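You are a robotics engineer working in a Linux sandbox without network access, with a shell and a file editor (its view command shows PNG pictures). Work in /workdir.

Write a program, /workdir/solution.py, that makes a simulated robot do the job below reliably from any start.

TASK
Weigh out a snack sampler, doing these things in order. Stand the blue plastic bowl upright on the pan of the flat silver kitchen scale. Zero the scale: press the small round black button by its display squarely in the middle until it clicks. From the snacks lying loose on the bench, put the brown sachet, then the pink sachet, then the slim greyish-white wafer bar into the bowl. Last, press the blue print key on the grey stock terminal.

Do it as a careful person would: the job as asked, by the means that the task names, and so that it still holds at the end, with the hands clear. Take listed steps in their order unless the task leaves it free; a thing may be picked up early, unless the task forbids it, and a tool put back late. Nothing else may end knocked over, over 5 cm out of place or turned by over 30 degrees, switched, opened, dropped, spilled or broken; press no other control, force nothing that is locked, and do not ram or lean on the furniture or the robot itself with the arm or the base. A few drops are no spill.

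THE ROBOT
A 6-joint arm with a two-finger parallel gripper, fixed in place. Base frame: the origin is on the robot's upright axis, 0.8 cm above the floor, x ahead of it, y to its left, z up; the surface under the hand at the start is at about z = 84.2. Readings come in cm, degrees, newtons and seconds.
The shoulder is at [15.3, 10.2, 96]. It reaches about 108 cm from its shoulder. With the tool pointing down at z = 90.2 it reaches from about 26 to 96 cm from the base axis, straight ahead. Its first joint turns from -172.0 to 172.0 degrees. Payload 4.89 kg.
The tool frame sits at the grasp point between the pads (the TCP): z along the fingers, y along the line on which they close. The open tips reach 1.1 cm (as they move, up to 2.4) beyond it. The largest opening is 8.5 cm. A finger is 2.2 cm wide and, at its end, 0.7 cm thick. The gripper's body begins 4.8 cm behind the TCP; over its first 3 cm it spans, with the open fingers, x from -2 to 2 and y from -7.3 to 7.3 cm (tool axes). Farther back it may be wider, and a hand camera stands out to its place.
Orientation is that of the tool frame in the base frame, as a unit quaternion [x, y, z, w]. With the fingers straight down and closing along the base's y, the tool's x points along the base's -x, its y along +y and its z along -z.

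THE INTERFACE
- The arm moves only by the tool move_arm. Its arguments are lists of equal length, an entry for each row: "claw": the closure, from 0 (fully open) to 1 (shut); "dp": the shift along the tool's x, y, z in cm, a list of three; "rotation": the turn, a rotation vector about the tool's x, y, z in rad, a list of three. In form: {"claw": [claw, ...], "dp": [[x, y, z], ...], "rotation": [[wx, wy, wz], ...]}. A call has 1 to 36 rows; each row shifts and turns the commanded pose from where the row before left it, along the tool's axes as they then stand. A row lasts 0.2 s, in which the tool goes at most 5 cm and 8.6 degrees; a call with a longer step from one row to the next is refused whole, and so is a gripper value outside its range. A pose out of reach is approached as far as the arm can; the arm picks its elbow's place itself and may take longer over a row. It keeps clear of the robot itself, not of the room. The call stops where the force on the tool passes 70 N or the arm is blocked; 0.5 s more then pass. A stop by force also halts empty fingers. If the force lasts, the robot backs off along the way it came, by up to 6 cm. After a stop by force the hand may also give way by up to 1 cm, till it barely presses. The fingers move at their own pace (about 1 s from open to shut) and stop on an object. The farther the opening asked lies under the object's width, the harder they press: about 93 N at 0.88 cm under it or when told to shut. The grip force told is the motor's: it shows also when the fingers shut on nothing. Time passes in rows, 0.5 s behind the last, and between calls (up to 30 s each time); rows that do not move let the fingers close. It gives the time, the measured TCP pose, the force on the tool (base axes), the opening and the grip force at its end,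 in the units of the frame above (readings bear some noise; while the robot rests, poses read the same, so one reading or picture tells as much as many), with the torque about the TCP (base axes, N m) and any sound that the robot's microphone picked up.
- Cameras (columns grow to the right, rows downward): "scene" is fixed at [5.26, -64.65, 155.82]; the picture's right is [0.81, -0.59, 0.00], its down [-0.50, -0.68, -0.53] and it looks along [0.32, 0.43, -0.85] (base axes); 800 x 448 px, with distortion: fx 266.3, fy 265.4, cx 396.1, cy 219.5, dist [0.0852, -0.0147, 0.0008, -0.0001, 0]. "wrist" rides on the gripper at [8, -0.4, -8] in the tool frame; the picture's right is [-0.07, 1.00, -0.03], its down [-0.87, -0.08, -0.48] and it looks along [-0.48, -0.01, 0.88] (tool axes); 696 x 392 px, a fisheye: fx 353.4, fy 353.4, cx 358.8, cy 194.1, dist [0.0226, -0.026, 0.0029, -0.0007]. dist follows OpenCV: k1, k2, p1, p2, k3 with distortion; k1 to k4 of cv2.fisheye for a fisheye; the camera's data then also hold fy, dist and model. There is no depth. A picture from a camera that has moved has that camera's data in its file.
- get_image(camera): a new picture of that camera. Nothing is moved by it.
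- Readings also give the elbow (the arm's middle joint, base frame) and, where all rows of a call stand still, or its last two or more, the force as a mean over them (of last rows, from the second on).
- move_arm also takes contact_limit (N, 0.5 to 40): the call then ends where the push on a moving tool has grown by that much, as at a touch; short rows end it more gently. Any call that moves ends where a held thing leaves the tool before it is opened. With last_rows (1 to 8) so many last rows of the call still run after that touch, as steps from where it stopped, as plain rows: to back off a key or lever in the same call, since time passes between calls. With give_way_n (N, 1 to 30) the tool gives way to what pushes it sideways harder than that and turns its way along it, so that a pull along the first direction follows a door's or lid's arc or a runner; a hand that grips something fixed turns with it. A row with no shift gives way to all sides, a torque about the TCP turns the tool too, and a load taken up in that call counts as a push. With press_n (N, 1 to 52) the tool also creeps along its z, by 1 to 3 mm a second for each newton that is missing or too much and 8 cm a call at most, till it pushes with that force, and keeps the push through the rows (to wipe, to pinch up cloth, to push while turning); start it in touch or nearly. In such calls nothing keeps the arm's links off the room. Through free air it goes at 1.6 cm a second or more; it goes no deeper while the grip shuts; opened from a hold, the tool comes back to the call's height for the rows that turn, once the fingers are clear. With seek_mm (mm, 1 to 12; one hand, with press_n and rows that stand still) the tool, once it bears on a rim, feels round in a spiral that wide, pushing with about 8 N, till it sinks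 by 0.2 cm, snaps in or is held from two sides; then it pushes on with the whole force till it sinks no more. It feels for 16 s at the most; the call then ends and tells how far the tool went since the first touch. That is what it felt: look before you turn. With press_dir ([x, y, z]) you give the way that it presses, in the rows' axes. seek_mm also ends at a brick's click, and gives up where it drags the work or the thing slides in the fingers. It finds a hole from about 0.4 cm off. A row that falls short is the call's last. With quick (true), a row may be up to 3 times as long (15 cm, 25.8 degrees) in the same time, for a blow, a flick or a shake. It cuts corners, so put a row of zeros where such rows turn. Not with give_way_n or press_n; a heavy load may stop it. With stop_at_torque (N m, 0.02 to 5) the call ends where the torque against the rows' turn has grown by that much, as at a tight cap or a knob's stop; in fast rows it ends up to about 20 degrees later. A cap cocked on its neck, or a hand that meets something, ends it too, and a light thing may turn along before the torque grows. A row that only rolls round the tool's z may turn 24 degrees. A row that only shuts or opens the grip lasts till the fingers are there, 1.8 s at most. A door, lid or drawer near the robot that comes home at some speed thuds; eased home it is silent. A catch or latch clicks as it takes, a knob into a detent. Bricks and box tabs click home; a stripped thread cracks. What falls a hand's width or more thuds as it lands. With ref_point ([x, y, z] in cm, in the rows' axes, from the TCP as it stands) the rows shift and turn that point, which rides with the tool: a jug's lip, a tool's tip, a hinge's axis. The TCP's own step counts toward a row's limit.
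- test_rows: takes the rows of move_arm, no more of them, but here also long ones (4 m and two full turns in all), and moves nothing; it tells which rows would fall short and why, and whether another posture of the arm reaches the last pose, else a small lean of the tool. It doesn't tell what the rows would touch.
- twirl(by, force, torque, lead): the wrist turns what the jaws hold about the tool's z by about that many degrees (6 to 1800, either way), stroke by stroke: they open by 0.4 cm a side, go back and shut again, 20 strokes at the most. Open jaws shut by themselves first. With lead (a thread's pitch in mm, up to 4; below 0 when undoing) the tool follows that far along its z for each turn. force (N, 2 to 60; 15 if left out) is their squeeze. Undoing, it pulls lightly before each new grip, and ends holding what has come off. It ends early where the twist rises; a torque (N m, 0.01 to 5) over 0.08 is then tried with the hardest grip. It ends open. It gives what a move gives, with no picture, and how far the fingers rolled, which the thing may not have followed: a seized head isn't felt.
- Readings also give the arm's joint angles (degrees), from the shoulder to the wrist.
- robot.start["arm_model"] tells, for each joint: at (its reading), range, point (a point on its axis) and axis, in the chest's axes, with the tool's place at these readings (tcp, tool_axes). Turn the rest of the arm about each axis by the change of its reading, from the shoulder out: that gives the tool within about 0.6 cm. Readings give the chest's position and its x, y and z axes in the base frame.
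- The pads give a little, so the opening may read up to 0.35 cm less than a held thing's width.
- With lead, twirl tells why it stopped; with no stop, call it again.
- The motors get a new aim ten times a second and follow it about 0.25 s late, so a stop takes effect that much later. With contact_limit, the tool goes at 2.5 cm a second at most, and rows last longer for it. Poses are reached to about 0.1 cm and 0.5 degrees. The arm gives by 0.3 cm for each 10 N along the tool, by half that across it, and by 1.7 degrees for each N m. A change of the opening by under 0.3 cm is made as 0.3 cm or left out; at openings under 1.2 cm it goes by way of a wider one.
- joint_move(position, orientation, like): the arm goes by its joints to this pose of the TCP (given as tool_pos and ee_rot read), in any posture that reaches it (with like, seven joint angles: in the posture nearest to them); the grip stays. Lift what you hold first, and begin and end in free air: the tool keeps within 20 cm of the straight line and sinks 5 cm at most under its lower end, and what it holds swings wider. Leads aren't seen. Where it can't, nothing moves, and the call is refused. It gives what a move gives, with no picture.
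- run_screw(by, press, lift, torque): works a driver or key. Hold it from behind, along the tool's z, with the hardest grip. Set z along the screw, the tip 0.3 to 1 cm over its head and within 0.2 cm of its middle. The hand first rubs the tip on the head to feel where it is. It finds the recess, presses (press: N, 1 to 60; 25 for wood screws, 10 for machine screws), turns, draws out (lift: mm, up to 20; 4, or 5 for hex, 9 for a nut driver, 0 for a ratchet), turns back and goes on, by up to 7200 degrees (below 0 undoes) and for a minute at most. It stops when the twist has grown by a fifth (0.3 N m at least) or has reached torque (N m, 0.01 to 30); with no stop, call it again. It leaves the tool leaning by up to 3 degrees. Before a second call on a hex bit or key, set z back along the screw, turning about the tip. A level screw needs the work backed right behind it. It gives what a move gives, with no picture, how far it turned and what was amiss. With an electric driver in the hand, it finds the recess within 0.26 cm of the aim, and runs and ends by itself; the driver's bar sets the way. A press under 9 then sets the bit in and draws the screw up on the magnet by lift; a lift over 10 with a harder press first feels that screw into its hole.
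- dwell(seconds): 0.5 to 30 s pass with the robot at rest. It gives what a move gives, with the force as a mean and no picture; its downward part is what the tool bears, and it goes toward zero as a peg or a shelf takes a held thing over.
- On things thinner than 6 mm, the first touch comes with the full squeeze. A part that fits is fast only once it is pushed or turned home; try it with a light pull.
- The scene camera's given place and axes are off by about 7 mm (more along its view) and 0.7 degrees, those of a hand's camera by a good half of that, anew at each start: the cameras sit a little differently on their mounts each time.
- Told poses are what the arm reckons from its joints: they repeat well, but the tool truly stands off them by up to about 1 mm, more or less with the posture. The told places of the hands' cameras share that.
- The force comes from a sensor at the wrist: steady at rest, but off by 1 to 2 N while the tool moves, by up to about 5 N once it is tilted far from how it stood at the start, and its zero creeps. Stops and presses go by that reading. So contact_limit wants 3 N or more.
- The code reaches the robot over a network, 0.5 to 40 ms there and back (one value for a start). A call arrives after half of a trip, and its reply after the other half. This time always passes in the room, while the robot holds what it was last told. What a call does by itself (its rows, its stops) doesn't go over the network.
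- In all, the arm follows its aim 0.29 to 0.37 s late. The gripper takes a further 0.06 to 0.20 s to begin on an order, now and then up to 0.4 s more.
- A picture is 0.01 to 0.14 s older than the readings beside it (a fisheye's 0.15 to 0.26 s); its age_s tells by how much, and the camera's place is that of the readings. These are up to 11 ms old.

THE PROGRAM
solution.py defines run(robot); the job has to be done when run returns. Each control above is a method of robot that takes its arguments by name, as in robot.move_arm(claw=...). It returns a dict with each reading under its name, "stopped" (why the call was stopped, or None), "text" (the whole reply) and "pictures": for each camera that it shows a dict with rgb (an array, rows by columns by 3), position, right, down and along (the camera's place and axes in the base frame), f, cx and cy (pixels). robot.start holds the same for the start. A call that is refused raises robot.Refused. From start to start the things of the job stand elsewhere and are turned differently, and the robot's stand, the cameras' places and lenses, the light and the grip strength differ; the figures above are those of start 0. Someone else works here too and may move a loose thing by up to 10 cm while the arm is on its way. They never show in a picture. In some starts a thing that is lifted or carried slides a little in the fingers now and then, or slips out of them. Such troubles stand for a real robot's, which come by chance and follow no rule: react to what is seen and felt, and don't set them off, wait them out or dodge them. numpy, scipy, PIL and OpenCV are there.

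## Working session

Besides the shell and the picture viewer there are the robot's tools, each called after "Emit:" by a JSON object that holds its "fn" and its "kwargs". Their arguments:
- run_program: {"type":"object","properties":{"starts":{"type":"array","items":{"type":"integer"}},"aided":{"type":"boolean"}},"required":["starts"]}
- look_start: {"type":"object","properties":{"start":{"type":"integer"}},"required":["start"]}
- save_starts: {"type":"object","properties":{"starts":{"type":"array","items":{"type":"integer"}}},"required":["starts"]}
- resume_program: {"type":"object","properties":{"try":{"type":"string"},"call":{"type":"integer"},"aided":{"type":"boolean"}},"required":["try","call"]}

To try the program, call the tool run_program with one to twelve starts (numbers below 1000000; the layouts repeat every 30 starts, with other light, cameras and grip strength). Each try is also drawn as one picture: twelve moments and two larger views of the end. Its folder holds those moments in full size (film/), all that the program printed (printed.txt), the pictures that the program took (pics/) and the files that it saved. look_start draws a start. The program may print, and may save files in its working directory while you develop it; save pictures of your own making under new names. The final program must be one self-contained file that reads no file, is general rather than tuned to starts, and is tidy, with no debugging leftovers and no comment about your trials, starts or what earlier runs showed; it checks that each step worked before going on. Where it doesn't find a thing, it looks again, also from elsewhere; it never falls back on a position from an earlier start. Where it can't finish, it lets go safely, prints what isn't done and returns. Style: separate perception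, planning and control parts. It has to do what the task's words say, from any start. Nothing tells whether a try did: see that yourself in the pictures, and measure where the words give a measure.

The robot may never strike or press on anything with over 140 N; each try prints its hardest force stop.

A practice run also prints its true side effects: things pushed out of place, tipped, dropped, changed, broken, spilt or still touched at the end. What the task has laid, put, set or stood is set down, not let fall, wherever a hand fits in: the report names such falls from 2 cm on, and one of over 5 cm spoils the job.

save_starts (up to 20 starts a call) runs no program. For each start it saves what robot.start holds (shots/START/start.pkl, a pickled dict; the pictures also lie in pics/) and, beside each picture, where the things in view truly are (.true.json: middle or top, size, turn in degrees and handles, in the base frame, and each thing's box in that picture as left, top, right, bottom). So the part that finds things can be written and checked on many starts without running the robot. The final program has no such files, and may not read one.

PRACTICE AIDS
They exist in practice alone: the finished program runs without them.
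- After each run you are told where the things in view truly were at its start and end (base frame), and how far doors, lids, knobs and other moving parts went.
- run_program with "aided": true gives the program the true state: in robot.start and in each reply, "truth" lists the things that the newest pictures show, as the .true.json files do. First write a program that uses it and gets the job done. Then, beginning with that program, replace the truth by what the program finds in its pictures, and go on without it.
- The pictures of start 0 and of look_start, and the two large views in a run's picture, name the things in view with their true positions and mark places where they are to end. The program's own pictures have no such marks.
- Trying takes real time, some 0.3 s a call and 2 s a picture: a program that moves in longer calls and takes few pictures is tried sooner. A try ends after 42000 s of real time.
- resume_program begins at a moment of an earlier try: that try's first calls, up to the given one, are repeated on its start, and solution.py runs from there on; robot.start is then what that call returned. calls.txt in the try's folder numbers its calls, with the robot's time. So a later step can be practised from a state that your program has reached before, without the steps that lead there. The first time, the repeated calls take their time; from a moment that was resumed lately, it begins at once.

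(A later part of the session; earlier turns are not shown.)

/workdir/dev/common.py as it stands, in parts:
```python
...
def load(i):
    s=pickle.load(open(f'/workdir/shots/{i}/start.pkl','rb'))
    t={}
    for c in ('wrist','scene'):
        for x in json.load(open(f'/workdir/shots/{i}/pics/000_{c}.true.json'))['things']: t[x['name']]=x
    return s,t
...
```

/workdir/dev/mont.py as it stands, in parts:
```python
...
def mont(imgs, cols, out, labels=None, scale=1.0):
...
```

Emit:
{"fn": "run_program", "kwargs": {"starts": [153,154,155,156,157,159,160,161,163,164,165,167]}}

```text
start 153: the program ran to its end; ended at 282 s after 190 calls; force stops 0; side effects: none; picture: runs/029_start153/film.png
truly, at the start (base frame, cm): plastic bowl middle [45.2, -17.6, 87.4], turned 96.0 degrees; kitchen scale pan top [37.9, -39.7, 86.1], turned -134.0 degrees; kitchen scale tare button middle [26.6, -36.4, 86.2], slid to -0.0 (shut 0.0, open 0.2); cocoa biscuit sachet middle [7.9, -56.0, 85.1], turned -61.0 degrees; sugar cracker sachet middle [91.3, 14.3, 85.1], turned -53.0 degrees; coconut wafer bar middle [58.5, -3.3, 85.2], turned 60.0 degrees; print key middle [74.9, -47.0, 88.6], slid to -0.0 (shut 0.0, open 0.3); kitchen scale middle [36.6, -38.5, 85.2], turned -134.0 degrees; scanner trigger middle [48.2, -63.1, 87.6], slid to -0.0 (shut 0.0, open 0.4); barcode scanner middle [46.4, -62.2, 87.6], turned -140.0 degrees; chocolate wafer box middle [26.2, -69.5, 85.9], turned -91.0 degrees; checked cloth middle [64.1, -37.5, 86.3], its own corners [[70.3, -46.1, 84.6], [58.6, -46.1, 84.7], [55.2, -28.2, 84.6], [75.5, -38.7, 88.7]], 36% lying open
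truly, at the end (base frame, cm): plastic bowl middle [37.4, -39.5, 89.2], turned 95.0 degrees; kitchen scale tare button middle [26.6, -36.4, 86.2], slid to -0.0 (shut 0.0, open 0.2); cocoa biscuit sachet middle [37.6, -39.5, 88.2]; sugar cracker sachet middle [37.3, -39.6, 89.5]; coconut wafer bar middle [37.8, -39.4, 91.0]; print key middle [74.9, -47.0, 88.6], slid to -0.0 (shut 0.0, open 0.3); save key middle [78.1, -43.5, 88.6], slid to -0.0 (shut 0.0, open 0.3); plus key middle [79.3, -48.1, 88.6], slid to -0.0 (shut 0.0, open 0.3); minus key middle [82.8, -44.4, 88.6], slid to -0.0 (shut 0.0, open 0.3); terminal mode slider middle [82.6, -52.1, 89.0], slid to 0.0 (shut 0.0, open 1.6); clear key middle [81.4, -40.0, 88.6], slid to -0.0 (shut 0.0, open 0.3); stock terminal middle [81.9, -51.2, 90.0], turned -133.0 degrees; terminal power switch middle [87.3, -47.0, 89.0], slid to 1.6 (shut 0.0, open 1.6); checked cloth middle [64.1, -37.5, 86.3], its own corners [[70.3, -46.1, 84.6], [58.6, -46.1, 84.7], [55.2, -28.2, 84.6], [75.5, -38.7, 88.7]], 36% lying open; foot charging pin middle [64.5, -58.9, 86.2], slid to -0.0 (shut 0.0, open 0.3); printer lid middle [97.1, -43.1, 93.9], turned to -0.0 degrees (shut 0.0, open 105.0)
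truly, parts that move: kitchen scale tare button slides from 0 (shut) to 2 (open) mm: -0 at the start, -0 to 2 on the way, -0 at the end; print key slides from 0 (shut) to 3 (open) mm: -0 at the start, -0 to 3 on the way, -0 at the end; scanner trigger slides from 0 (shut) to 4 (open) mm: -0 at the start, -0 to -0 on the way, -0 at the end; foot charging pin slides from 0 (shut) to 3 (open) mm: -0 at the start, -0 to -0 on the way, -0 at the end; top bench drawer slides from 0 (shut) to 495 (open) mm: 0 at the start, 0 to 0 on the way, 0 at the end; save key slides from 0 (shut) to 3 (open) mm: -0 at the start, -0 to -0 on the way, -0 at the end; clear key slides from 0 (shut) to 3 (open) mm: -0 at the start, -0 to -0 on the way, -0 at the end; plus key slides from 0 (shut) to 3 (open) mm: -0 at the start, -0 to -0 on the way, -0 at the end
All steps are done.

start 154: the program ran to its end; ended at 302 s after 232 calls; force stops 0; side effects: none; picture: runs/029_start154/film.png
truly, at the start (base frame, cm): plastic bowl middle [54.4, -5.9, 87.5], turned -73.0 degrees; kitchen scale pan top [38.7, -37.5, 86.3], turned -137.0 degrees; kitchen scale tare button middle [27.5, -33.7, 86.4], slid to -0.0 (shut 0.0, open 0.2); cocoa biscuit sachet middle [7.9, -59.6, 85.3], turned -113.0 degrees; sugar cracker sachet middle [85.3, 11.1, 85.3], turned 166.0 degrees; coconut wafer bar middle [67.9, 6.9, 85.4], turned -42.0 degrees; print key middle [75.3, -45.5, 88.8], slid to -0.0 (shut 0.0, open 0.3); kitchen scale middle [37.4, -36.2, 85.4], turned -137.0 degrees; scanner trigger middle [38.5, -60.5, 87.8], slid to -0.0 (shut 0.0, open 0.4); barcode scanner middle [37.3, -58.9, 87.8], turned -165.0 degrees
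truly, at the end (base frame, cm): plastic bowl middle [39.0, -37.5, 89.3], turned -76.0 degrees; kitchen scale tare button middle [27.5, -33.7, 86.4], slid to -0.0 (shut 0.0, open 0.2); sugar cracker sachet middle [38.6, -37.6, 89.7]; coconut wafer bar middle [38.9, -37.5, 91.4]; print key middle [75.3, -45.5, 88.8], slid to -0.0 (shut 0.0, open 0.3); plus key middle [79.7, -46.7, 88.8], slid to -0.0 (shut 0.0, open 0.3); save key middle [78.7, -42.1, 88.8], slid to -0.0 (shut 0.0, open 0.3); minus key middle [83.3, -43.2, 88.8], slid to -0.0 (shut 0.0, open 0.3); terminal mode slider middle [82.8, -50.9, 89.2], slid to 0.0 (shut 0.0, open 1.6); clear key middle [82.1, -38.8, 88.8], slid to -0.0 (shut 0.0, open 0.3); stock terminal middle [82.1, -49.9, 90.2], turned -136.0 degrees; terminal power switch middle [87.7, -46.0, 89.2], slid to 1.6 (shut 0.0, open 1.6); checked cloth middle [64.9, -35.5, 86.5], its own corners [[70.7, -44.4, 84.8], [59.1, -43.8, 84.8], [56.5, -25.9, 84.8], [76.3, -37.2, 88.9]], 36% lying open; printer lid middle [97.6, -42.5, 94.1], turned to -0.0 degrees (shut 0.0, open 105.0); vanilla wafer box middle [81.0, -16.3, 86.1], turned -139.0 degrees; water bottle middle [101.3, -25.5, 95.1], turned -91.0 degrees
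truly, parts that move: kitchen scale tare button slides from 0 (shut) to 2 (open) mm: -0 at the start, -0 to 2 on the way, -0 at the end; print key slides from 0 (shut) to 3 (open) mm: -0 at the start, -0 to 3 on the way, -0 at the end; scanner trigger slides from 0 (shut) to 4 (open) mm: -0 at the start, -0 to -0 on the way, -0 at the end; top bench drawer slides from 0 (shut) to 495 (open) mm: 0 at the start, 0 to 0 on the way, 0 at the end; save key slides from 0 (shut) to 3 (open) mm: -0 at the start, -0 to -0 on the way, -0 at the end; clear key slides from 0 (shut) to 3 (open) mm: -0 at the start, -0 to -0 on the way, -0 at the end; plus key slides from 0 (shut) to 3 (open) mm: -0 at the start, -0 to -0 on the way, -0 at the end; minus key slides from 0 (shut) to 3 (open) mm: -0 at the start, -0 to -0 on the way, -0 at the end
Setback while trying to put the wafer bar into the bowl: it doesn't lie within the bowl
All steps are done.

start 155: the program ran to its end; ended at 252 s after 190 calls; force stops 0; side effects: none; picture: runs/029_start155/film.png
truly, at the start (base frame, cm): plastic bowl middle [42.9, -21.4, 87.6], turned -24.0 degrees; kitchen scale pan top [36.3, -42.1, 86.3], turned -132.0 degrees; kitchen scale tare button middle [24.9, -39.3, 86.4], slid to -0.0 (shut 0.0, open 0.2); cocoa biscuit sachet middle [16.0, -49.8, 85.3], turned 69.0 degrees; sugar cracker sachet middle [92.0, 5.4, 85.3], turned 31.0 degrees; coconut wafer bar middle [53.9, -4.0, 85.4], turned 31.0 degrees; print key middle [73.6, -48.5, 88.8], slid to -0.0 (shut 0.0, open 0.3); vanilla wafer box middle [79.4, -17.1, 86.1], turned -141.0 degrees
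truly, at the end (base frame, cm): plastic bowl middle [35.9, -41.9, 89.4], turned -21.0 degrees; kitchen scale tare button middle [24.9, -39.3, 86.4], slid to -0.0 (shut 0.0, open 0.2); cocoa biscuit sachet middle [36.1, -42.1, 88.4]; sugar cracker sachet middle [35.8, -41.8, 89.7]; coconut wafer bar middle [36.0, -42.1, 91.4]; print key middle [73.6, -48.5, 88.8], slid to -0.0 (shut 0.0, open 0.3); plus key middle [78.1, -49.4, 88.8], slid to -0.0 (shut 0.0, open 0.3); save key middle [76.8, -44.9, 88.8], slid to -0.0 (shut 0.0, open 0.3); minus key middle [81.5, -45.7, 88.8], slid to -0.0 (shut 0.0, open 0.3); terminal mode slider middle [81.5, -53.3, 89.2], slid to 0.0 (shut 0.0, open 1.6); clear key middle [80.0, -41.3, 88.8], slid to -0.0 (shut 0.0, open 0.3); stock terminal middle [80.8, -52.5, 90.2], turned -132.0 degrees; terminal power switch middle [86.1, -48.2, 89.2], slid to 1.6 (shut 0.0, open 1.6); checked cloth middle [62.6, -39.2, 86.5], its own corners [[69.0, -47.7, 84.8], [57.4, -48.0, 84.9], [53.5, -30.2, 84.8], [74.1, -40.2, 88.9]], 36% lying open; printer lid middle [95.7, -44.0, 94.1], turned to -0.0 degrees (shut 0.0, open 105.0); stock terminal plug middle [93.0, -65.5, 101.5], turned -132.0 degrees
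truly, parts that move: kitchen scale tare button slides from 0 (shut) to 2 (open) mm: -0 at the start, -0 to 2 on the way, -0 at the end; print key slides from 0 (shut) to 3 (open) mm: -0 at the start, -0 to 3 on the way, -0 at the end; scanner trigger slides from 0 (shut) to 4 (open) mm: -0 at the start, -0 to -0 on the way, -0 at the end; top bench drawer slides from 0 (shut) to 495 (open) mm: 0 at the start, 0 to 0 on the way, 0 at the end; save key slides from 0 (shut) to 3 (open) mm: -0 at the start, -0 to -0 on the way, -0 at the end; clear key slides from 0 (shut) to 3 (open) mm: -0 at the start, -0 to -0 on the way, -0 at the end; plus key slides from 0 (shut) to 3 (open) mm: -0 at the start, -0 to -0 on the way, -0 at the end; minus key slides from 0 (shut) to 3 (open) mm: -0 at the start, -0 to -0 on the way, -0 at the end
All steps are done.

start 156: the program ran to its end; ended at 263 s after 199 calls; force stops 0; side effects: none; picture: runs/029_start156/film.png
truly, at the start (base frame, cm): plastic bowl middle [46.3, -20.1, 88.5], turned 44.0 degrees; kitchen scale pan top [41.0, -41.3, 87.2], turned -130.0 degrees; kitchen scale tare button middle [29.5, -38.7, 87.3], slid to -0.0 (shut 0.0, open 0.2); cocoa biscuit sachet middle [12.2, -59.4, 86.3], turned 162.0 degrees; sugar cracker sachet middle [79.0, 14.3, 86.3], turned -164.0 degrees; coconut wafer bar middle [65.5, -12.3, 86.3], turned 161.0 degrees; print key middle [78.1, -47.2, 89.7], slid to -0.0 (shut 0.0, open 0.3); vanilla wafer box middle [80.6, -21.1, 87.0], turned -118.0 degrees
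truly, at the end (base frame, cm): plastic bowl middle [40.7, -41.0, 90.3], turned 42.0 degrees; kitchen scale pan top [41.0, -41.3, 87.2], turned -130.0 degrees; kitchen scale tare button middle [29.5, -38.7, 87.3], slid to -0.0 (shut 0.0, open 0.2); cocoa biscuit sachet middle [40.6, -40.3, 89.4]; sugar cracker sachet middle [40.6, -41.0, 90.6]; coconut wafer bar middle [40.7, -40.9, 92.3]; print key middle [78.1, -47.2, 89.7], slid to -0.0 (shut 0.0, open 0.3); save key middle [81.3, -43.7, 89.7], slid to -0.0 (shut 0.0, open 0.3); plus key middle [82.6, -48.2, 89.7], slid to -0.0 (shut 0.0, open 0.3); minus key middle [86.0, -44.5, 89.7], slid to -0.0 (shut 0.0, open 0.3); clear key middle [84.6, -40.1, 89.7], slid to -0.0 (shut 0.0, open 0.3); terminal mode slider middle [85.9, -52.2, 90.2], slid to 0.0 (shut 0.0, open 1.6); stock terminal middle [85.2, -51.3, 91.2], turned -132.0 degrees; checked cloth middle [67.2, -37.9, 87.5], its own corners [[73.5, -46.4, 85.7], [61.9, -46.5, 85.8], [58.2, -28.7, 85.7], [78.6, -38.9, 89.8]], 36% lying open; terminal power switch middle [90.6, -47.1, 90.2], slid to 1.6 (shut 0.0, open 1.6); printer lid middle [100.3, -43.0, 95.1], turned to -0.0 degrees (shut 0.0, open 105.0)
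truly, parts that move: kitchen scale tare button slides from 0 (shut) to 2 (open) mm: -0 at the start, -0 to 2 on the way, -0 at the end; print key slides from 0 (shut) to 3 (open) mm: -0 at the start, -0 to 3 on the way, -0 at the end; scanner trigger slides from 0 (shut) to 4 (open) mm: -0 at the start, -0 to -0 on the way, -0 at the end; top bench drawer slides from 0 (shut) to 495 (open) mm: 0 at the start, 0 to 0 on the way, 0 at the end; save key slides from 0 (shut) to 3 (open) mm: -0 at the start, -0 to -0 on the way, -0 at the end; clear key slides from 0 (shut) to 3 (open) mm: -0 at the start, -0 to -0 on the way, -0 at the end; plus key slides from 0 (shut) to 3 (open) mm: -0 at the start, -0 to -0 on the way, -0 at the end; minus key slides from 0 (shut) to 3 (open) mm: -0 at the start, -0 to -0 on the way, -0 at the end
Setback while trying to put the pink sachet into the bowl: the pink sachet isn't where it was seen
All steps are done.

start 157: the program ran to its end; ended at 258 s after 190 calls; force stops 0; side effects: none; picture: runs/029_start157/film.png
truly, at the start (base frame, cm): plastic bowl middle [53.6, -24.0, 87.1], turned -91.0 degrees; kitchen scale pan top [37.7, -46.4, 85.8], turned -135.0 degrees; kitchen scale tare button middle [26.5, -42.9, 85.9], slid to -0.0 (shut 0.0, open 0.2); cocoa biscuit sachet middle [16.2, -64.4, 84.9], turned -143.0 degrees; sugar cracker sachet middle [89.5, -0.8, 84.9], turned -132.0 degrees; coconut wafer bar middle [64.5, -2.4, 84.9], turned -26.0 degrees; print key middle [75.1, -55.1, 88.3], slid to -0.0 (shut 0.0, open 0.3); kitchen scale middle [36.4, -45.2, 84.9], turned -135.0 degrees
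truly, at the end (base frame, cm): plastic bowl middle [37.2, -46.1, 88.9], turned -88.0 degrees; kitchen scale pan top [37.7, -46.4, 85.8], turned -135.0 degrees; sugar cracker sachet middle [37.3, -46.0, 89.3]; print key middle [75.1, -55.1, 88.3], slid to -0.0 (shut 0.0, open 0.3); save key middle [78.6, -51.8, 88.3], slid to -0.0 (shut 0.0, open 0.3); plus key middle [79.5, -56.4, 88.3], slid to -0.0 (shut 0.0, open 0.3); minus key middle [83.1, -52.9, 88.3], slid to -0.0 (shut 0.0, open 0.3); clear key middle [82.0, -48.4, 88.3], slid to -0.0 (shut 0.0, open 0.3); terminal mode slider middle [82.6, -60.5, 88.8], slid to 0.0 (shut 0.0, open 1.6); stock terminal middle [82.0, -59.6, 89.8], turned -136.0 degrees; checked cloth middle [64.8, -45.2, 86.1], its own corners [[70.6, -54.1, 84.3], [58.9, -53.5, 84.4], [56.4, -35.5, 84.3], [76.1, -46.9, 88.4]], 36% lying open; terminal power switch middle [87.5, -55.7, 88.8], slid to 1.6 (shut 0.0, open 1.6); printer lid middle [97.5, -52.2, 93.7], turned to -0.0 degrees (shut 0.0, open 105.0); stock terminal plug middle [93.3, -73.4, 101.0], turned -136.0 degrees; vanilla wafer box middle [79.0, -30.0, 85.6], turned -133.0 degrees; scanner trigger middle [48.0, -69.0, 87.3], slid to -0.0 (shut 0.0, open 0.4)
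truly, parts that move: kitchen scale tare button slides from 0 (shut) to 2 (open) mm: -0 at the start, -0 to 2 on the way, -0 at the end; print key slides from 0 (shut) to 3 (open) mm: -0 at the start, -0 to 3 on the way, -0 at the end; scanner trigger slides from 0 (shut) to 4 (open) mm: -0 at the start, -0 to -0 on the way, -0 at the end; top bench drawer slides from 0 (shut) to 495 (open) mm: 0 at the start, 0 to 0 on the way, 0 at the end; save key slides from 0 (shut) to 3 (open) mm: -0 at the start, -0 to -0 on the way, -0 at the end; clear key slides from 0 (shut) to 3 (open) mm: -0 at the start, -0 to -0 on the way, -0 at the end; plus key slides from 0 (shut) to 3 (open) mm: -0 at the start, -0 to -0 on the way, -0 at the end; minus key slides from 0 (shut) to 3 (open) mm: -0 at the start, -0 to -0 on the way, -0 at the end
All steps are done.

start 159: the program ran to its end; ended at 255 s after 190 calls; force stops 0; side effects: none; picture: runs/029_start159/film.png
truly, at the start (base frame, cm): plastic bowl middle [43.6, -21.6, 87.9], turned 152.0 degrees; kitchen scale pan top [38.3, -41.2, 86.7], turned -134.0 degrees; kitchen scale tare button middle [27.0, -38.0, 86.8], slid to -0.0 (shut 0.0, open 0.2); cocoa biscuit sachet middle [10.3, -64.2, 85.7], turned 34.0 degrees; sugar cracker sachet middle [87.2, 11.8, 85.7], turned 82.0 degrees; coconut wafer bar middle [70.7, -9.2, 85.8], turned 151.0 degrees; print key middle [75.6, -49.5, 89.2], slid to -0.0 (shut 0.0, open 0.3)
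truly, at the end (base frame, cm): plastic bowl middle [38.2, -41.0, 89.7], turned 152.0 degrees; kitchen scale pan top [38.3, -41.2, 86.7], turned -134.0 degrees; kitchen scale tare button middle [27.0, -38.0, 86.8], slid to -0.0 (shut 0.0, open 0.2); sugar cracker sachet middle [37.8, -41.2, 90.1]; coconut wafer bar middle [38.2, -41.0, 91.7]; print key middle [75.6, -49.5, 89.2], slid to -0.0 (shut 0.0, open 0.3); save key middle [78.9, -46.0, 89.2], slid to -0.0 (shut 0.0, open 0.3); plus key middle [80.1, -50.6, 89.2], slid to -0.0 (shut 0.0, open 0.3); minus key middle [83.6, -47.0, 89.2], slid to -0.0 (shut 0.0, open 0.3); clear key middle [82.3, -42.6, 89.2], slid to -0.0 (shut 0.0, open 0.3); terminal mode slider middle [83.3, -54.6, 89.6], slid to 0.0 (shut 0.0, open 1.6); stock terminal middle [82.6, -53.7, 90.6], turned -134.0 degrees; terminal power switch middle [88.1, -49.7, 89.6], slid to 1.6 (shut 0.0, open 1.6); checked cloth middle [65.0, -39.9, 86.9], its own corners [[71.0, -48.6, 85.1], [59.4, -48.4, 85.2], [56.2, -30.5, 85.1], [76.4, -41.2, 89.3]], 36% lying open; printer lid middle [97.9, -45.8, 94.5], turned to -0.0 degrees (shut 0.0, open 105.0); stock terminal plug middle [94.4, -67.2, 101.9], turned -134.0 degrees
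truly, parts that move: kitchen scale tare button slides from 0 (shut) to 2 (open) mm: -0 at the start, -0 to 1.1 on the way, -0 at the end; print key slides from 0 (shut) to 3 (open) mm: -0 at the start, -0 to 3 on the way, -0 at the end; scanner trigger slides from 0 (shut) to 4 (open) mm: -0 at the start, -0 to -0 on the way, -0 at the end; top bench drawer slides from 0 (shut) to 495 (open) mm: 0 at the start, 0 to 0 on the way, 0 at the end; save key slides from 0 (shut) to 3 (open) mm: -0 at the start, -0 to -0 on the way, -0 at the end; clear key slides from 0 (shut) to 3 (open) mm: -0 at the start, -0 to -0 on the way, -0 at the end; plus key slides from 0 (shut) to 3 (open) mm: -0 at the start, -0 to -0 on the way, -0 at the end; minus key slides from 0 (shut) to 3 (open) mm: -0 at the start, -0 to -0 on the way, -0 at the end
All steps are done.

start 160: the program ran to its end; ended at 259 s after 199 calls; force stops 0; side effects: none; picture: runs/029_start160/film.png
truly, at the start (base frame, cm): plastic bowl middle [53.2, -16.6, 88.9], turned 66.0 degrees; kitchen scale pan top [39.7, -42.6, 87.7], turned -129.0 degrees; kitchen scale tare button middle [28.1, -40.4, 87.8], slid to -0.0 (shut 0.0, open 0.2); cocoa biscuit sachet middle [8.8, -57.3, 86.7], turned 1.0 degrees; sugar cracker sachet middle [83.9, 18.0, 86.7], turned -99.0 degrees; coconut wafer bar middle [73.3, 4.1, 86.8], turned -125.0 degrees; print key middle [78.1, -49.5, 90.2], slid to -0.0 (shut 0.0, open 0.3); vanilla wafer box middle [80.9, -21.1, 87.5], turned -173.0 degrees; stock card middle [91.8, -10.3, 85.9], turned 142.0 degrees
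truly, at the end (base frame, cm): plastic bowl middle [39.9, -42.5, 90.7], turned 69.0 degrees; sugar cracker sachet middle [39.7, -42.6, 91.1]; coconut wafer bar middle [40.3, -42.4, 92.6]; print key middle [78.1, -49.5, 90.2], slid to -0.0 (shut 0.0, open 0.3); save key middle [81.3, -45.9, 90.2], slid to -0.0 (shut 0.0, open 0.3); plus key middle [82.6, -50.4, 90.2], slid to -0.0 (shut 0.0, open 0.3); minus key middle [86.0, -46.7, 90.2], slid to -0.0 (shut 0.0, open 0.3); clear key middle [84.5, -42.3, 90.2], slid to -0.0 (shut 0.0, open 0.3); terminal mode slider middle [85.9, -54.4, 90.6], slid to 0.0 (shut 0.0, open 1.6); stock terminal middle [85.2, -53.5, 91.6], turned -132.0 degrees; checked cloth middle [67.1, -40.2, 87.9], its own corners [[73.5, -48.7, 86.1], [61.8, -48.9, 86.2], [58.1, -31.2, 86.1], [78.5, -41.2, 90.3]], 36% lying open; terminal power switch middle [90.5, -49.2, 90.6], slid to 1.6 (shut 0.0, open 1.6); printer lid middle [100.2, -45.0, 95.5], turned to -0.0 degrees (shut 0.0, open 105.0); stock terminal plug middle [97.5, -66.5, 102.9], turned -132.0 degrees; vanilla wafer box middle [80.9, -21.1, 87.5], turned -173.0 degrees; scanner trigger middle [51.1, -65.2, 89.2], slid to -0.0 (shut 0.0, open 0.4)
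truly, parts that move: kitchen scale tare button slides from 0 (shut) to 2 (open) mm: -0 at the start, -0 to 2 on the way, -0 at the end; print key slides from 0 (shut) to 3 (open) mm: -0 at the start, -0 to 3 on the way, -0 at the end; clear key slides from 0 (shut) to 3 (open) mm: -0 at the start, -0 to -0 on the way, -0 at the end; save key slides from 0 (shut) to 3 (open) mm: -0 at the start, -0 to -0 on the way, -0 at the end; scanner trigger slides from 0 (shut) to 4 (open) mm: -0 at the start, -0 to -0 on the way, -0 at the end; top bench drawer slides from 0 (shut) to 495 (open) mm: 0 at the start, 0 to 0 on the way, 0 at the end; plus key slides from 0 (shut) to 3 (open) mm: -0 at the start, -0 to -0 on the way, -0 at the end; second bench drawer slides from 0 (shut) to 495 (open) mm: 0 at the start, 0 to 0 on the way, 0 at the end
Setback while trying to put the brown sachet into the bowl: the brown sachet isn't where it was seen
All steps are done.

start 161: the program ran to its end; ended at 253 s after 190 calls; force stops 0; side effects: none; picture: runs/029_start161/film.png
truly, at the start (base frame, cm): plastic bowl middle [47.0, -16.9, 88.1], turned -149.0 degrees; kitchen scale pan top [30.7, -43.7, 86.9], turned -139.0 degrees; kitchen scale tare button middle [19.7, -39.5, 87.0], slid to -0.0 (shut 0.0, open 0.2); cocoa biscuit sachet middle [9.1, -44.1, 85.9], turned -12.0 degrees; sugar cracker sachet middle [71.4, -12.9, 85.9], turned 130.0 degrees; coconut wafer bar middle [55.6, -6.8, 86.0], turned -124.0 degrees; print key middle [67.4, -54.9, 89.4], slid to -0.0 (shut 0.0, open 0.3); kitchen scale middle [29.5, -42.3, 86.0], turned -139.0 degrees; checked cloth middle [57.7, -44.3, 87.1], its own corners [[62.9, -53.5, 85.3],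 [51.4, -52.3, 85.4], [49.9, -34.1, 85.3], [68.9, -46.7, 89.5]], 36% lying open; scanner trigger middle [39.4, -67.4, 88.4], slid to -0.0 (shut 0.0, open 0.4); barcode scanner middle [38.4, -65.6, 88.4], turned -174.0 degrees; save key middle [71.1, -51.8, 89.4], slid to -0.0 (shut 0.0, open 0.3); plus key middle [71.8, -56.4, 89.4], slid to -0.0 (shut 0.0, open 0.3); clear key middle [74.7, -48.6, 89.4], slid to -0.0 (shut 0.0, open 0.3)
truly, at the end (base frame, cm): plastic bowl middle [30.7, -43.5, 89.9], turned -149.0 degrees; kitchen scale pan top [30.7, -43.7, 86.9], turned -139.0 degrees; kitchen scale tare button middle [19.7, -39.5, 87.0], slid to -0.0 (shut 0.0, open 0.2); cocoa biscuit sachet middle [30.6, -43.7, 89.0]; sugar cracker sachet middle [30.6, -43.4, 90.4]; coconut wafer bar middle [30.9, -43.5, 92.1]; print key middle [67.4, -54.9, 89.4], slid to -0.0 (shut 0.0, open 0.3); plus key middle [71.8, -56.4, 89.4], slid to -0.0 (shut 0.0, open 0.3); save key middle [71.1, -51.8, 89.4], slid to -0.0 (shut 0.0, open 0.3); minus key middle [75.6, -53.2, 89.4], slid to -0.0 (shut 0.0, open 0.3); terminal mode slider middle [74.6, -60.7, 89.8], slid to 0.0 (shut 0.0, open 1.6); clear key middle [74.7, -48.6, 89.4], slid to -0.0 (shut 0.0, open 0.3); stock terminal middle [74.0, -59.8, 90.8], turned -139.0 degrees; terminal power switch middle [79.8, -56.3, 89.8], slid to 1.6 (shut 0.0, open 1.6); checked cloth middle [57.7, -44.3, 87.1], its own corners [[62.9, -53.5, 85.3], [51.4, -52.3, 85.4], [49.9, -34.1, 85.3], [68.9, -46.7, 89.5]], 36% lying open; printer lid middle [89.9, -53.3, 94.7], turned to -0.0 degrees (shut 0.0, open 105.0)
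truly, parts that move: kitchen scale tare button slides from 0 (shut) to 2 (open) mm: -0 at the start, -0 to 2 on the way, -0 at the end; print key slides from 0 (shut) to 3 (open) mm: -0 at the start, -0 to 3 on the way, -0 at the end; scanner trigger slides from 0 (shut) to 4 (open) mm: -0 at the start, -0 to -0 on the way, -0 at the end; save key slides from 0 (shut) to 3 (open) mm: -0 at the start, -0 to -0 on the way, -0 at the end; plus key slides from 0 (shut) to 3 (open) mm: -0 at the start, -0 to -0 on the way, -0 at the end; clear key slides from 0 (shut) to 3 (open) mm: -0 at the start, -0 to -0 on the way, -0 at the end; top bench drawer slides from 0 (shut) to 495 (open) mm: 0 at the start, 0 to 0 on the way, 0 at the end; minus key slides from 0 (shut) to 3 (open) mm: -0 at the start, -0 to -0 on the way, -0 at the end
All steps are done.

start 163: the program ran to its end; ended at 278 s after 203 calls; force stops 0; side effects: none; picture: runs/029_start163/film.png
truly, at the start (base frame, cm): plastic bowl middle [49.2, -22.7, 88.8], turned -6.0 degrees; kitchen scale pan top [39.3, -44.7, 87.5], turned -131.0 degrees; kitchen scale tare button middle [27.8, -42.0, 87.6], slid to -0.0 (shut 0.0, open 0.2); cocoa biscuit sachet middle [16.1, -68.6, 86.5], turned -155.0 degrees; sugar cracker sachet middle [65.8, 3.9, 86.5], turned 160.0 degrees; coconut wafer bar middle [79.8, 1.7, 86.6], turned 145.0 degrees; print key middle [77.5, -51.7, 90.0], slid to -0.0 (shut 0.0, open 0.3)
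truly, at the end (base frame, cm): plastic bowl middle [38.8, -44.7, 90.6], turned -9.0 degrees; kitchen scale pan top [39.3, -44.7, 87.5], turned -131.0 degrees; kitchen scale tare button middle [27.8, -42.0, 87.6], slid to -0.0 (shut 0.0, open 0.2); cocoa biscuit sachet middle [38.8, -44.5, 89.6]; sugar cracker sachet middle [38.8, -44.8, 90.9]; coconut wafer bar middle [38.8, -44.7, 92.5]; print key middle [77.5, -51.7, 90.0], slid to -0.0 (shut 0.0, open 0.3); save key middle [80.8, -48.2, 90.0], slid to -0.0 (shut 0.0, open 0.3); plus key middle [82.0, -52.7, 90.0], slid to -0.0 (shut 0.0, open 0.3); minus key middle [85.4, -49.0, 90.0], slid to -0.0 (shut 0.0, open 0.3); clear key middle [84.0, -44.6, 90.0], slid to -0.0 (shut 0.0, open 0.3); terminal mode slider middle [85.3, -56.7, 90.4], slid to 0.0 (shut 0.0, open 1.6); stock terminal middle [84.6, -55.8, 91.4], turned -132.0 degrees; checked cloth middle [66.6, -42.3, 87.7], its own corners [[72.9, -50.9, 86.0], [61.3, -51.0, 86.1], [57.6, -33.2, 86.0], [78.0, -43.4, 90.1]], 36% lying open; terminal power switch middle [90.0, -51.6, 90.4], slid to 1.6 (shut 0.0, open 1.6); printer lid middle [99.7, -47.4, 95.3], turned to -0.0 degrees (shut 0.0, open 105.0)
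truly, parts that move: kitchen scale tare button slides from 0 (shut) to 2 (open) mm: -0 at the start, -0 to 2 on the way, -0 at the end; print key slides from 0 (shut) to 3 (open) mm: -0 at the start, -0 to 3 on the way, -0 at the end; scanner trigger slides from 0 (shut) to 4 (open) mm: -0 at the start, -0 to -0 on the way, -0 at the end; top bench drawer slides from 0 (shut) to 495 (open) mm: 0 at the start, 0 to 0 on the way, 0 at the end; save key slides from 0 (shut) to 3 (open) mm: -0 at the start, -0 to -0 on the way, -0 at the end; clear key slides from 0 (shut) to 3 (open) mm: -0 at the start, -0 to -0 on the way, -0 at the end; plus key slides from 0 (shut) to 3 (open) mm: -0 at the start, -0 to -0 on the way, -0 at the end; minus key slides from 0 (shut) to 3 (open) mm: -0 at the start, -0 to -0 on the way, -0 at the end
Setback while trying to stand the bowl on the scale: the bowl isn't where it stood
All steps are done.

start 164: the program ran to its end; ended at 259 s after 190 calls; force stops 0; side effects: none; picture: runs/029_start164/film.png
truly, at the start (base frame, cm): plastic bowl middle [43.6, -17.9, 87.5], turned -44.0 degrees; kitchen scale pan top [36.2, -40.2, 86.3], turned -135.0 degrees; kitchen scale tare button middle [25.0, -36.6, 86.4], slid to -0.0 (shut 0.0, open 0.2); cocoa biscuit sachet middle [13.5, -59.2, 85.3], turned 121.0 degrees; sugar cracker sachet middle [83.6, 6.7, 85.3], turned 177.0 degrees; coconut wafer bar middle [64.8, -8.3, 85.4], turned -3.0 degrees; print key middle [74.2, -47.1, 88.8], slid to -0.0 (shut 0.0, open 0.3); kitchen scale middle [34.9, -38.9, 85.4], turned -135.0 degrees
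truly, at the end (base frame, cm): plastic bowl middle [36.0, -40.0, 89.3], turned -43.0 degrees; kitchen scale tare button middle [25.0, -36.6, 86.4], slid to -0.0 (shut 0.0, open 0.2); sugar cracker sachet middle [35.9, -40.0, 89.7]; coconut wafer bar middle [36.0, -40.0, 91.4]; print key middle [74.2, -47.1, 88.8], slid to -0.0 (shut 0.0, open 0.3); plus key middle [78.7, -48.1, 88.8], slid to -0.0 (shut 0.0, open 0.3); save key middle [77.5, -43.6, 88.8], slid to -0.0 (shut 0.0, open 0.3); minus key middle [82.2, -44.5, 88.8], slid to -0.0 (shut 0.0, open 0.3); terminal mode slider middle [82.0, -52.1, 89.2], slid to 0.0 (shut 0.0, open 1.6); clear key middle [80.8, -40.1, 88.8], slid to -0.0 (shut 0.0, open 0.3); stock terminal middle [81.3, -51.2, 90.2], turned -133.0 degrees; terminal power switch middle [86.7, -47.1, 89.2], slid to 1.6 (shut 0.0, open 1.6); checked cloth middle [63.5, -37.6, 86.5], its own corners [[69.7, -46.2, 84.7], [58.0, -46.2, 84.8], [54.6, -28.4, 84.7], [74.9, -38.8, 88.9]], 36% lying open; printer lid middle [96.5, -43.1, 94.1], turned to -0.0 degrees (shut 0.0, open 105.0); stock terminal cord middle [88.4, -65.2, 88.1]; vanilla wafer box middle [81.1, -18.5, 86.1], turned -119.0 degrees
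truly, parts that move: kitchen scale tare button slides from 0 (shut) to 2 (open) mm: -0 at the start, -0 to 2 on the way, -0 at the end; print key slides from 0 (shut) to 3 (open) mm: -0 at the start, -0 to 3 on the way, -0 at the end; scanner trigger slides from 0 (shut) to 4 (open) mm: -0 at the start, -0 to -0 on the way, -0 at the end; top bench drawer slides from 0 (shut) to 495 (open) mm: 0 at the start, 0 to 0 on the way, 0 at the end; save key slides from 0 (shut) to 3 (open) mm: -0 at the start, -0 to -0 on the way, -0 at the end; clear key slides from 0 (shut) to 3 (open) mm: -0 at the start, -0 to -0 on the way, -0 at the end; plus key slides from 0 (shut) to 3 (open) mm: -0 at the start, -0 to -0 on the way, -0 at the end; ink pad lid turns from 0 (shut) to 170 (open) degrees: -0 at the start, -0 to -0 on the way, -0 at the end
All steps are done.

start 165: the program ran to its end; ended at 258 s after 190 calls; force stops 0; side effects: none; picture: runs/029_start165/film.png
truly, at the start (base frame, cm): plastic bowl middle [44.8, -9.3, 87.4], turned -8.0 degrees; kitchen scale pan top [36.8, -35.3, 86.1], turned -135.0 degrees; kitchen scale tare button middle [25.6, -31.9, 86.2], slid to -0.0 (shut 0.0, open 0.2); cocoa biscuit sachet middle [6.3, -58.1, 85.2], turned 100.0 degrees; sugar cracker sachet middle [93.6, 7.2, 85.2], turned -109.0 degrees; coconut wafer bar middle [62.0, -0.2, 85.2], turned 172.0 degrees; print key middle [74.4, -43.8, 88.6], slid to -0.0 (shut 0.0, open 0.3)
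truly, at the end (base frame, cm): plastic bowl middle [36.4, -35.1, 89.2], turned -5.0 degrees; kitchen scale tare button middle [25.6, -31.9, 86.2], slid to -0.0 (shut 0.0, open 0.2); sugar cracker sachet middle [36.2, -35.2, 89.6]; coconut wafer bar middle [36.4, -35.2, 91.2]; print key middle [74.4, -43.8, 88.6], slid to -0.0 (shut 0.0, open 0.3); plus key middle [78.9, -44.9, 88.6], slid to -0.0 (shut 0.0, open 0.3); save key middle [77.8, -40.3, 88.6], slid to -0.0 (shut 0.0, open 0.3); minus key middle [82.4, -41.3, 88.6], slid to -0.0 (shut 0.0, open 0.3); terminal mode slider middle [82.0, -49.0, 89.1], slid to 0.0 (shut 0.0, open 1.6); clear key middle [81.1, -36.9, 88.6], slid to -0.0 (shut 0.0, open 0.3); stock terminal middle [81.4, -48.1, 90.1], turned -134.0 degrees; terminal power switch middle [86.9, -44.0, 89.1], slid to 1.6 (shut 0.0, open 1.6); checked cloth middle [63.8, -34.1, 86.4], its own corners [[69.8, -42.9, 84.6], [58.2, -42.6, 84.7], [55.1, -24.7, 84.6], [75.2, -35.5, 88.7]], 36% lying open; printer lid middle [96.7, -40.2, 94.0], turned to -0.0 degrees (shut 0.0, open 105.0); stock terminal cord middle [88.2, -62.2, 88.0]; vanilla wafer box middle [78.8, -13.4, 85.9], turned -159.0 degrees
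truly, parts that move: kitchen scale tare button slides from 0 (shut) to 2 (open) mm: -0 at the start, -0 to 2 on the way, -0 at the end; print key slides from 0 (shut) to 3 (open) mm: -0 at the start, -0 to 3 on the way, -0 at the end; scanner trigger slides from 0 (shut) to 4 (open) mm: -0 at the start, -0 to -0 on the way, -0 at the end; top bench drawer slides from 0 (shut) to 495 (open) mm: 0 at the start, 0 to 0 on the way, 0 at the end; save key slides from 0 (shut) to 3 (open) mm: -0 at the start, -0 to -0 on the way, -0 at the end; clear key slides from 0 (shut) to 3 (open) mm: -0 at the start, -0 to -0 on the way, -0 at the end; ink pad lid turns from 0 (shut) to 170 (open) degrees: -0 at the start, -0 to -0 on the way, -0 at the end; plus key slides from 0 (shut) to 3 (open) mm: -0 at the start, -0 to -0 on the way, -0 at the end
All steps are done.

start 167: the program ran to its end; ended at 273 s after 202 calls; force stops 0; side effects: none; picture: runs/029_start167/film.png
truly, at the start (base frame, cm): plastic bowl middle [51.1, -12.8, 88.5], turned 120.0 degrees; kitchen scale pan top [41.1, -32.8, 87.2], turned -127.0 degrees; kitchen scale tare button middle [29.5, -30.9, 87.3], slid to -0.0 (shut 0.0, open 0.2); cocoa biscuit sachet middle [23.9, -56.9, 86.3], turned -59.0 degrees; sugar cracker sachet middle [74.4, 19.5, 86.3], turned -53.0 degrees; coconut wafer bar middle [56.5, 8.0, 86.3], turned -41.0 degrees; print key middle [79.3, -37.5, 89.7], slid to -0.0 (shut 0.0, open 0.3); kitchen scale middle [39.6, -31.7, 86.3], turned -127.0 degrees; checked cloth middle [67.9, -28.8, 87.4], its own corners [[74.6, -37.0, 85.7], [63.0, -37.8, 85.8], [58.3, -20.3, 85.7], [79.3, -29.3, 89.8]], 36% lying open
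truly, at the end (base frame, cm): plastic bowl middle [40.9, -32.8, 90.3], turned 119.0 degrees; kitchen scale tare button middle [29.5, -30.9, 87.3], slid to -0.0 (shut 0.0, open 0.2); sugar cracker sachet middle [40.8, -32.9, 90.6]; coconut wafer bar middle [41.0, -32.8, 92.2]; print key middle [79.3, -37.5, 89.7], slid to -0.0 (shut 0.0, open 0.3); plus key middle [83.8, -38.3, 89.7], slid to -0.0 (shut 0.0, open 0.3); save key middle [82.3, -33.8, 89.7], slid to -0.0 (shut 0.0, open 0.3); minus key middle [87.0, -34.4, 89.7], slid to -0.0 (shut 0.0, open 0.3); terminal mode slider middle [87.4, -42.0, 90.2], slid to 0.0 (shut 0.0, open 1.6); clear key middle [85.3, -30.1, 89.7], slid to -0.0 (shut 0.0, open 0.3); stock terminal middle [86.6, -41.2, 91.2], turned -129.0 degrees; terminal power switch middle [91.7, -36.7, 90.2], slid to 1.6 (shut 0.0, open 1.6); checked cloth middle [67.9, -28.8, 87.4], its own corners [[74.6, -37.0, 85.7], [63.0, -37.8, 85.8], [58.3, -20.3, 85.7], [79.3, -29.3, 89.8]], 36% lying open; foot charging pin middle [69.8, -50.2, 87.4], slid to -0.0 (shut 0.0, open 0.3); printer lid middle [101.1, -32.0, 95.0], turned to -0.0 degrees (shut 0.0, open 105.0); stock terminal plug middle [99.5, -53.6, 102.4], turned -129.0 degrees
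truly, parts that move: kitchen scale tare button slides from 0 (shut) to 2 (open) mm: -0 at the start, -0 to 2 on the way, -0 at the end; print key slides from 0 (shut) to 3 (open) mm: -0 at the start, -0 to 3 on the way, -0 at the end; plus key slides from 0 (shut) to 3 (open) mm: -0 at the start, -0 to -0 on the way, -0 at the end; save key slides from 0 (shut) to 3 (open) mm: -0 at the start, -0 to -0 on the way, -0 at the end; terminal mode slider slides from 0 (shut) to 16 (open) mm: 0 at the start, 0 to 0 on the way, 0 at the end; scanner trigger slides from 0 (shut) to 4 (open) mm: -0 at the start, -0 to -0 on the way, -0 at the end; minus key slides from 0 (shut) to 3 (open) mm: -0 at the start, -0 to -0 on the way, -0 at the end; clear key slides from 0 (shut) to 3 (open) mm: -0 at the start, -0 to -0 on the way, -0 at the end
All steps are done.
```

```bash
cd /workdir && ls runs/029_start154 runs/029_start154/pics | head -120 | tr '\n' ' '; echo; sed -n 140,232p runs/029_start154/calls.txt | cut -c1-130; cat dev/mont.py
```

```text
runs/029_start154: calls.txt film film.png pics printed.txt solution.py  runs/029_start154/pics: 000_scene.json 000_scene.png 000_wrist.json 000_wrist.png 001_scene.json 001_scene.png 003_wrist.json 003_wrist.png 006_wrist.json 006_wrist.png 011_wrist.json 011_wrist.png 016_wrist.json 016_wrist.png 019_wrist.json 019_wrist.png 023_wrist.json 023_wrist.png 027_wrist.json 027_wrist.png 030_wrist.json 030_wrist.png 034_wrist.json 034_wrist.png 037_wrist.json 037_wrist.png 041_wrist.json 041_wrist.png 045_wrist.json 045_wrist.png 049_wrist.json 049_wrist.png 054_wrist.json 054_wrist.png 073_wrist.json 073_wrist.png 077_wrist.json 077_wrist.png 081_wrist.json 081_wrist.png 085_wrist.json 085_wrist.png 098_wrist.json 098_wrist.png 102_wrist.json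 102_wrist.png 107_wrist.json 107_wrist.png 111_wrist.json 111_wrist.png 119_wrist.json 119_wrist.png 123_wrist.json 123_wrist.png 127_wrist.json 127_wrist.png 136_wrist.json 136_wrist.png 141_wrist.json 141_wrist.png 146_wrist.json 146_wrist.png 153_wrist.json 153_wrist.png 157_wrist.json 157_wrist.png 161_wrist.json 161_wrist.png 170_wrist.json 170_wrist.png 175_wrist.json 175_wrist.png 179_wrist.json 179_wrist.png 187_wrist.json 187_wrist.png 191_wrist.json 191_wrist.png 195_wrist.json 195_wrist.png 204_wrist.json 204_wrist.png 208_wrist.json 208_wrist.png 212_wrist.json 212_wrist.png 216_wrist.json 216_wrist.png 220_wrist.json 220_wrist.png 225_wrist.json 225_wrist.png 233_wrist.json 233_wrist.png 237_wrist.json 237_wrist.png 240_wrist.json 240_wrist.png 249_wrist.json 249_wrist.png 253_wrist.json 253_wrist.png 258_wrist.json 258_wrist.png 
140 184.3 s move_arm
141 186.4 s move_arm
142 187.4 s move_arm
143 188.5 s dwell
144 188.5 s get_image
145 190.1 s test_rows
146 194.1 s move_arm
147 195.1 s dwell
148 195.1 s get_image
149 195.4 s test_rows
150 198.7 s move_arm
151 199.8 s dwell
152 199.8 s get_image
153 200.1 s test_rows
154 201.6 s move_arm
155 202.7 s move_arm
156 207.2 s move_arm
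157 210.5 s move_arm
158 211.6 s dwell
159 211.6 s get_image
160 213.1 s move_arm
161 214.4 s move_arm
162 215.4 s dwell
163 215.4 s get_image
164 219.8 s move_arm
165 220.9 s dwell
166 220.9 s get_image
167 221.9 s move_arm
168 224.4 s move_arm
169 225.4 s move_arm
170 227.3 s move_arm
171 229.4 s move_arm
172 231.3 s move_arm
173 232.3 s dwell
174 232.3 s get_image
175 233.3 s move_arm
176 234.1 s move_arm
177 235.2 s dwell
178 235.2 s get_image
179 235.3 s test_rows
180 236.4 s move_arm
181 237.4 s dwell
182 237.4 s get_image
183 237.8 s test_rows
184 239.1 s move_arm
185 240.1 s dwell
186 240.2 s get_image
187 240.5 s test_rows
188 241.8 s move_arm
189 242.8 s dwell
190 242.9 s get_image
191 243.3 s test_rows
192 245.6 s move_arm
193 246.6 s dwell
194 246.6 s get_image
195 246.9 s test_rows
196 248.4 s move_arm
197 249.5 s move_arm
198 254.0 s move_arm
199 262.3 s move_arm
200 263.3 s dwell
201 263.3 s get_image
202 264.9 s move_arm
203 266.1 s move_arm
204 267.2 s dwell
205 267.2 s get_image
206 270.8 s move_arm
207 271.8 s dwell
208 271.8 s get_image
209 272.8 s move_arm
210 275.3 s move_arm
211 276.6 s move_arm
212 278.4 s move_arm
213 280.5 s move_arm
214 282.2 s move_arm
215 283.2 s dwell
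216 283.2 s get_image
217 285.8 s test_rows
218 287.9 s move_arm
219 288.9 s dwell
220 288.9 s get_image
221 289.1 s test_rows
222 290.8 s move_arm
223 291.8 s dwell
224 291.9 s get_image
225 292.2 s test_rows
226 294.3 s move_arm
227 295.1 s move_arm
228 296.8 s move_arm
229 298.5 s move_arm
230 299.4 s move_arm
231 300.4 s move_arm
232 302.3 s move_arm
import sys, cv2, numpy as np
def mont(imgs, cols, out, labels=None, scale=1.0):
    ims=[]
    for i,im in enumerate(imgs):
        if isinstance(im,str): im=cv2.imread(im)
        if scale!=1: im=cv2.resize(im,None,fx=scale,fy=scale,interpolation=cv2.INTER_AREA if scale<1 else cv2.INTER_CUBIC)
        im=im.copy()
        if labels: cv2.putText(im,str(labels[i]),(4,18),cv2.FONT_HERSHEY_SIMPLEX,0.55,(0,255,255),2)
        ims.append(im)
    h=max(i.shape[0] for i in ims); w=max(i.shape[1] for i in ims)
    rows=(len(ims)+cols-1)//cols
    M=np.zeros((rows*h,cols*w,3),np.uint8)
    for i,im in enumerate(ims):
        M[(i//cols)*h:(i//cols)*h+im.shape[0],(i%cols)*w:(i%cols)*w+im.shape[1]]=im
    cv2.imwrite(out,M)
```

```bash
cd /workdir/dev && python - <<'EOF'
from mont import mont
import glob,cv2
ids=[175,179,187,191,195,204,208,220,225,233,237,240,249,253,258]
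mont([f'../runs/029_start154/pics/{i}_wrist.png' for i in ids],3,'../view/a.png',ids,0.7)
EOF
cat > t_final.py <<'EOF'
from mont import mont
import glob,cv2,sys,json,numpy as np
ims=[];lab=[]
for d in sorted(glob.glob(f'/workdir/runs/{sys.argv[1]}_*')):
    fs=sorted(glob.glob(d+'/pics/*_wrist.png')); P=[np.array(json.load(open(f[:-3]+'json'))['position']) for f in fs]
    ks=[k for k in range(len(fs)) if np.linalg.norm(P[k]-P[-3])<1.5]
    for k in ks[:3]+ks[-1:]:
        ims.append(cv2.imread(fs[k])[:330,170:550]); lab.append(d.split('start')[-1])
mont(ims,8,'/workdir/view/b.png',lab,0.55)
EOF
python t_final.py 029
```

```text
(no output)
```

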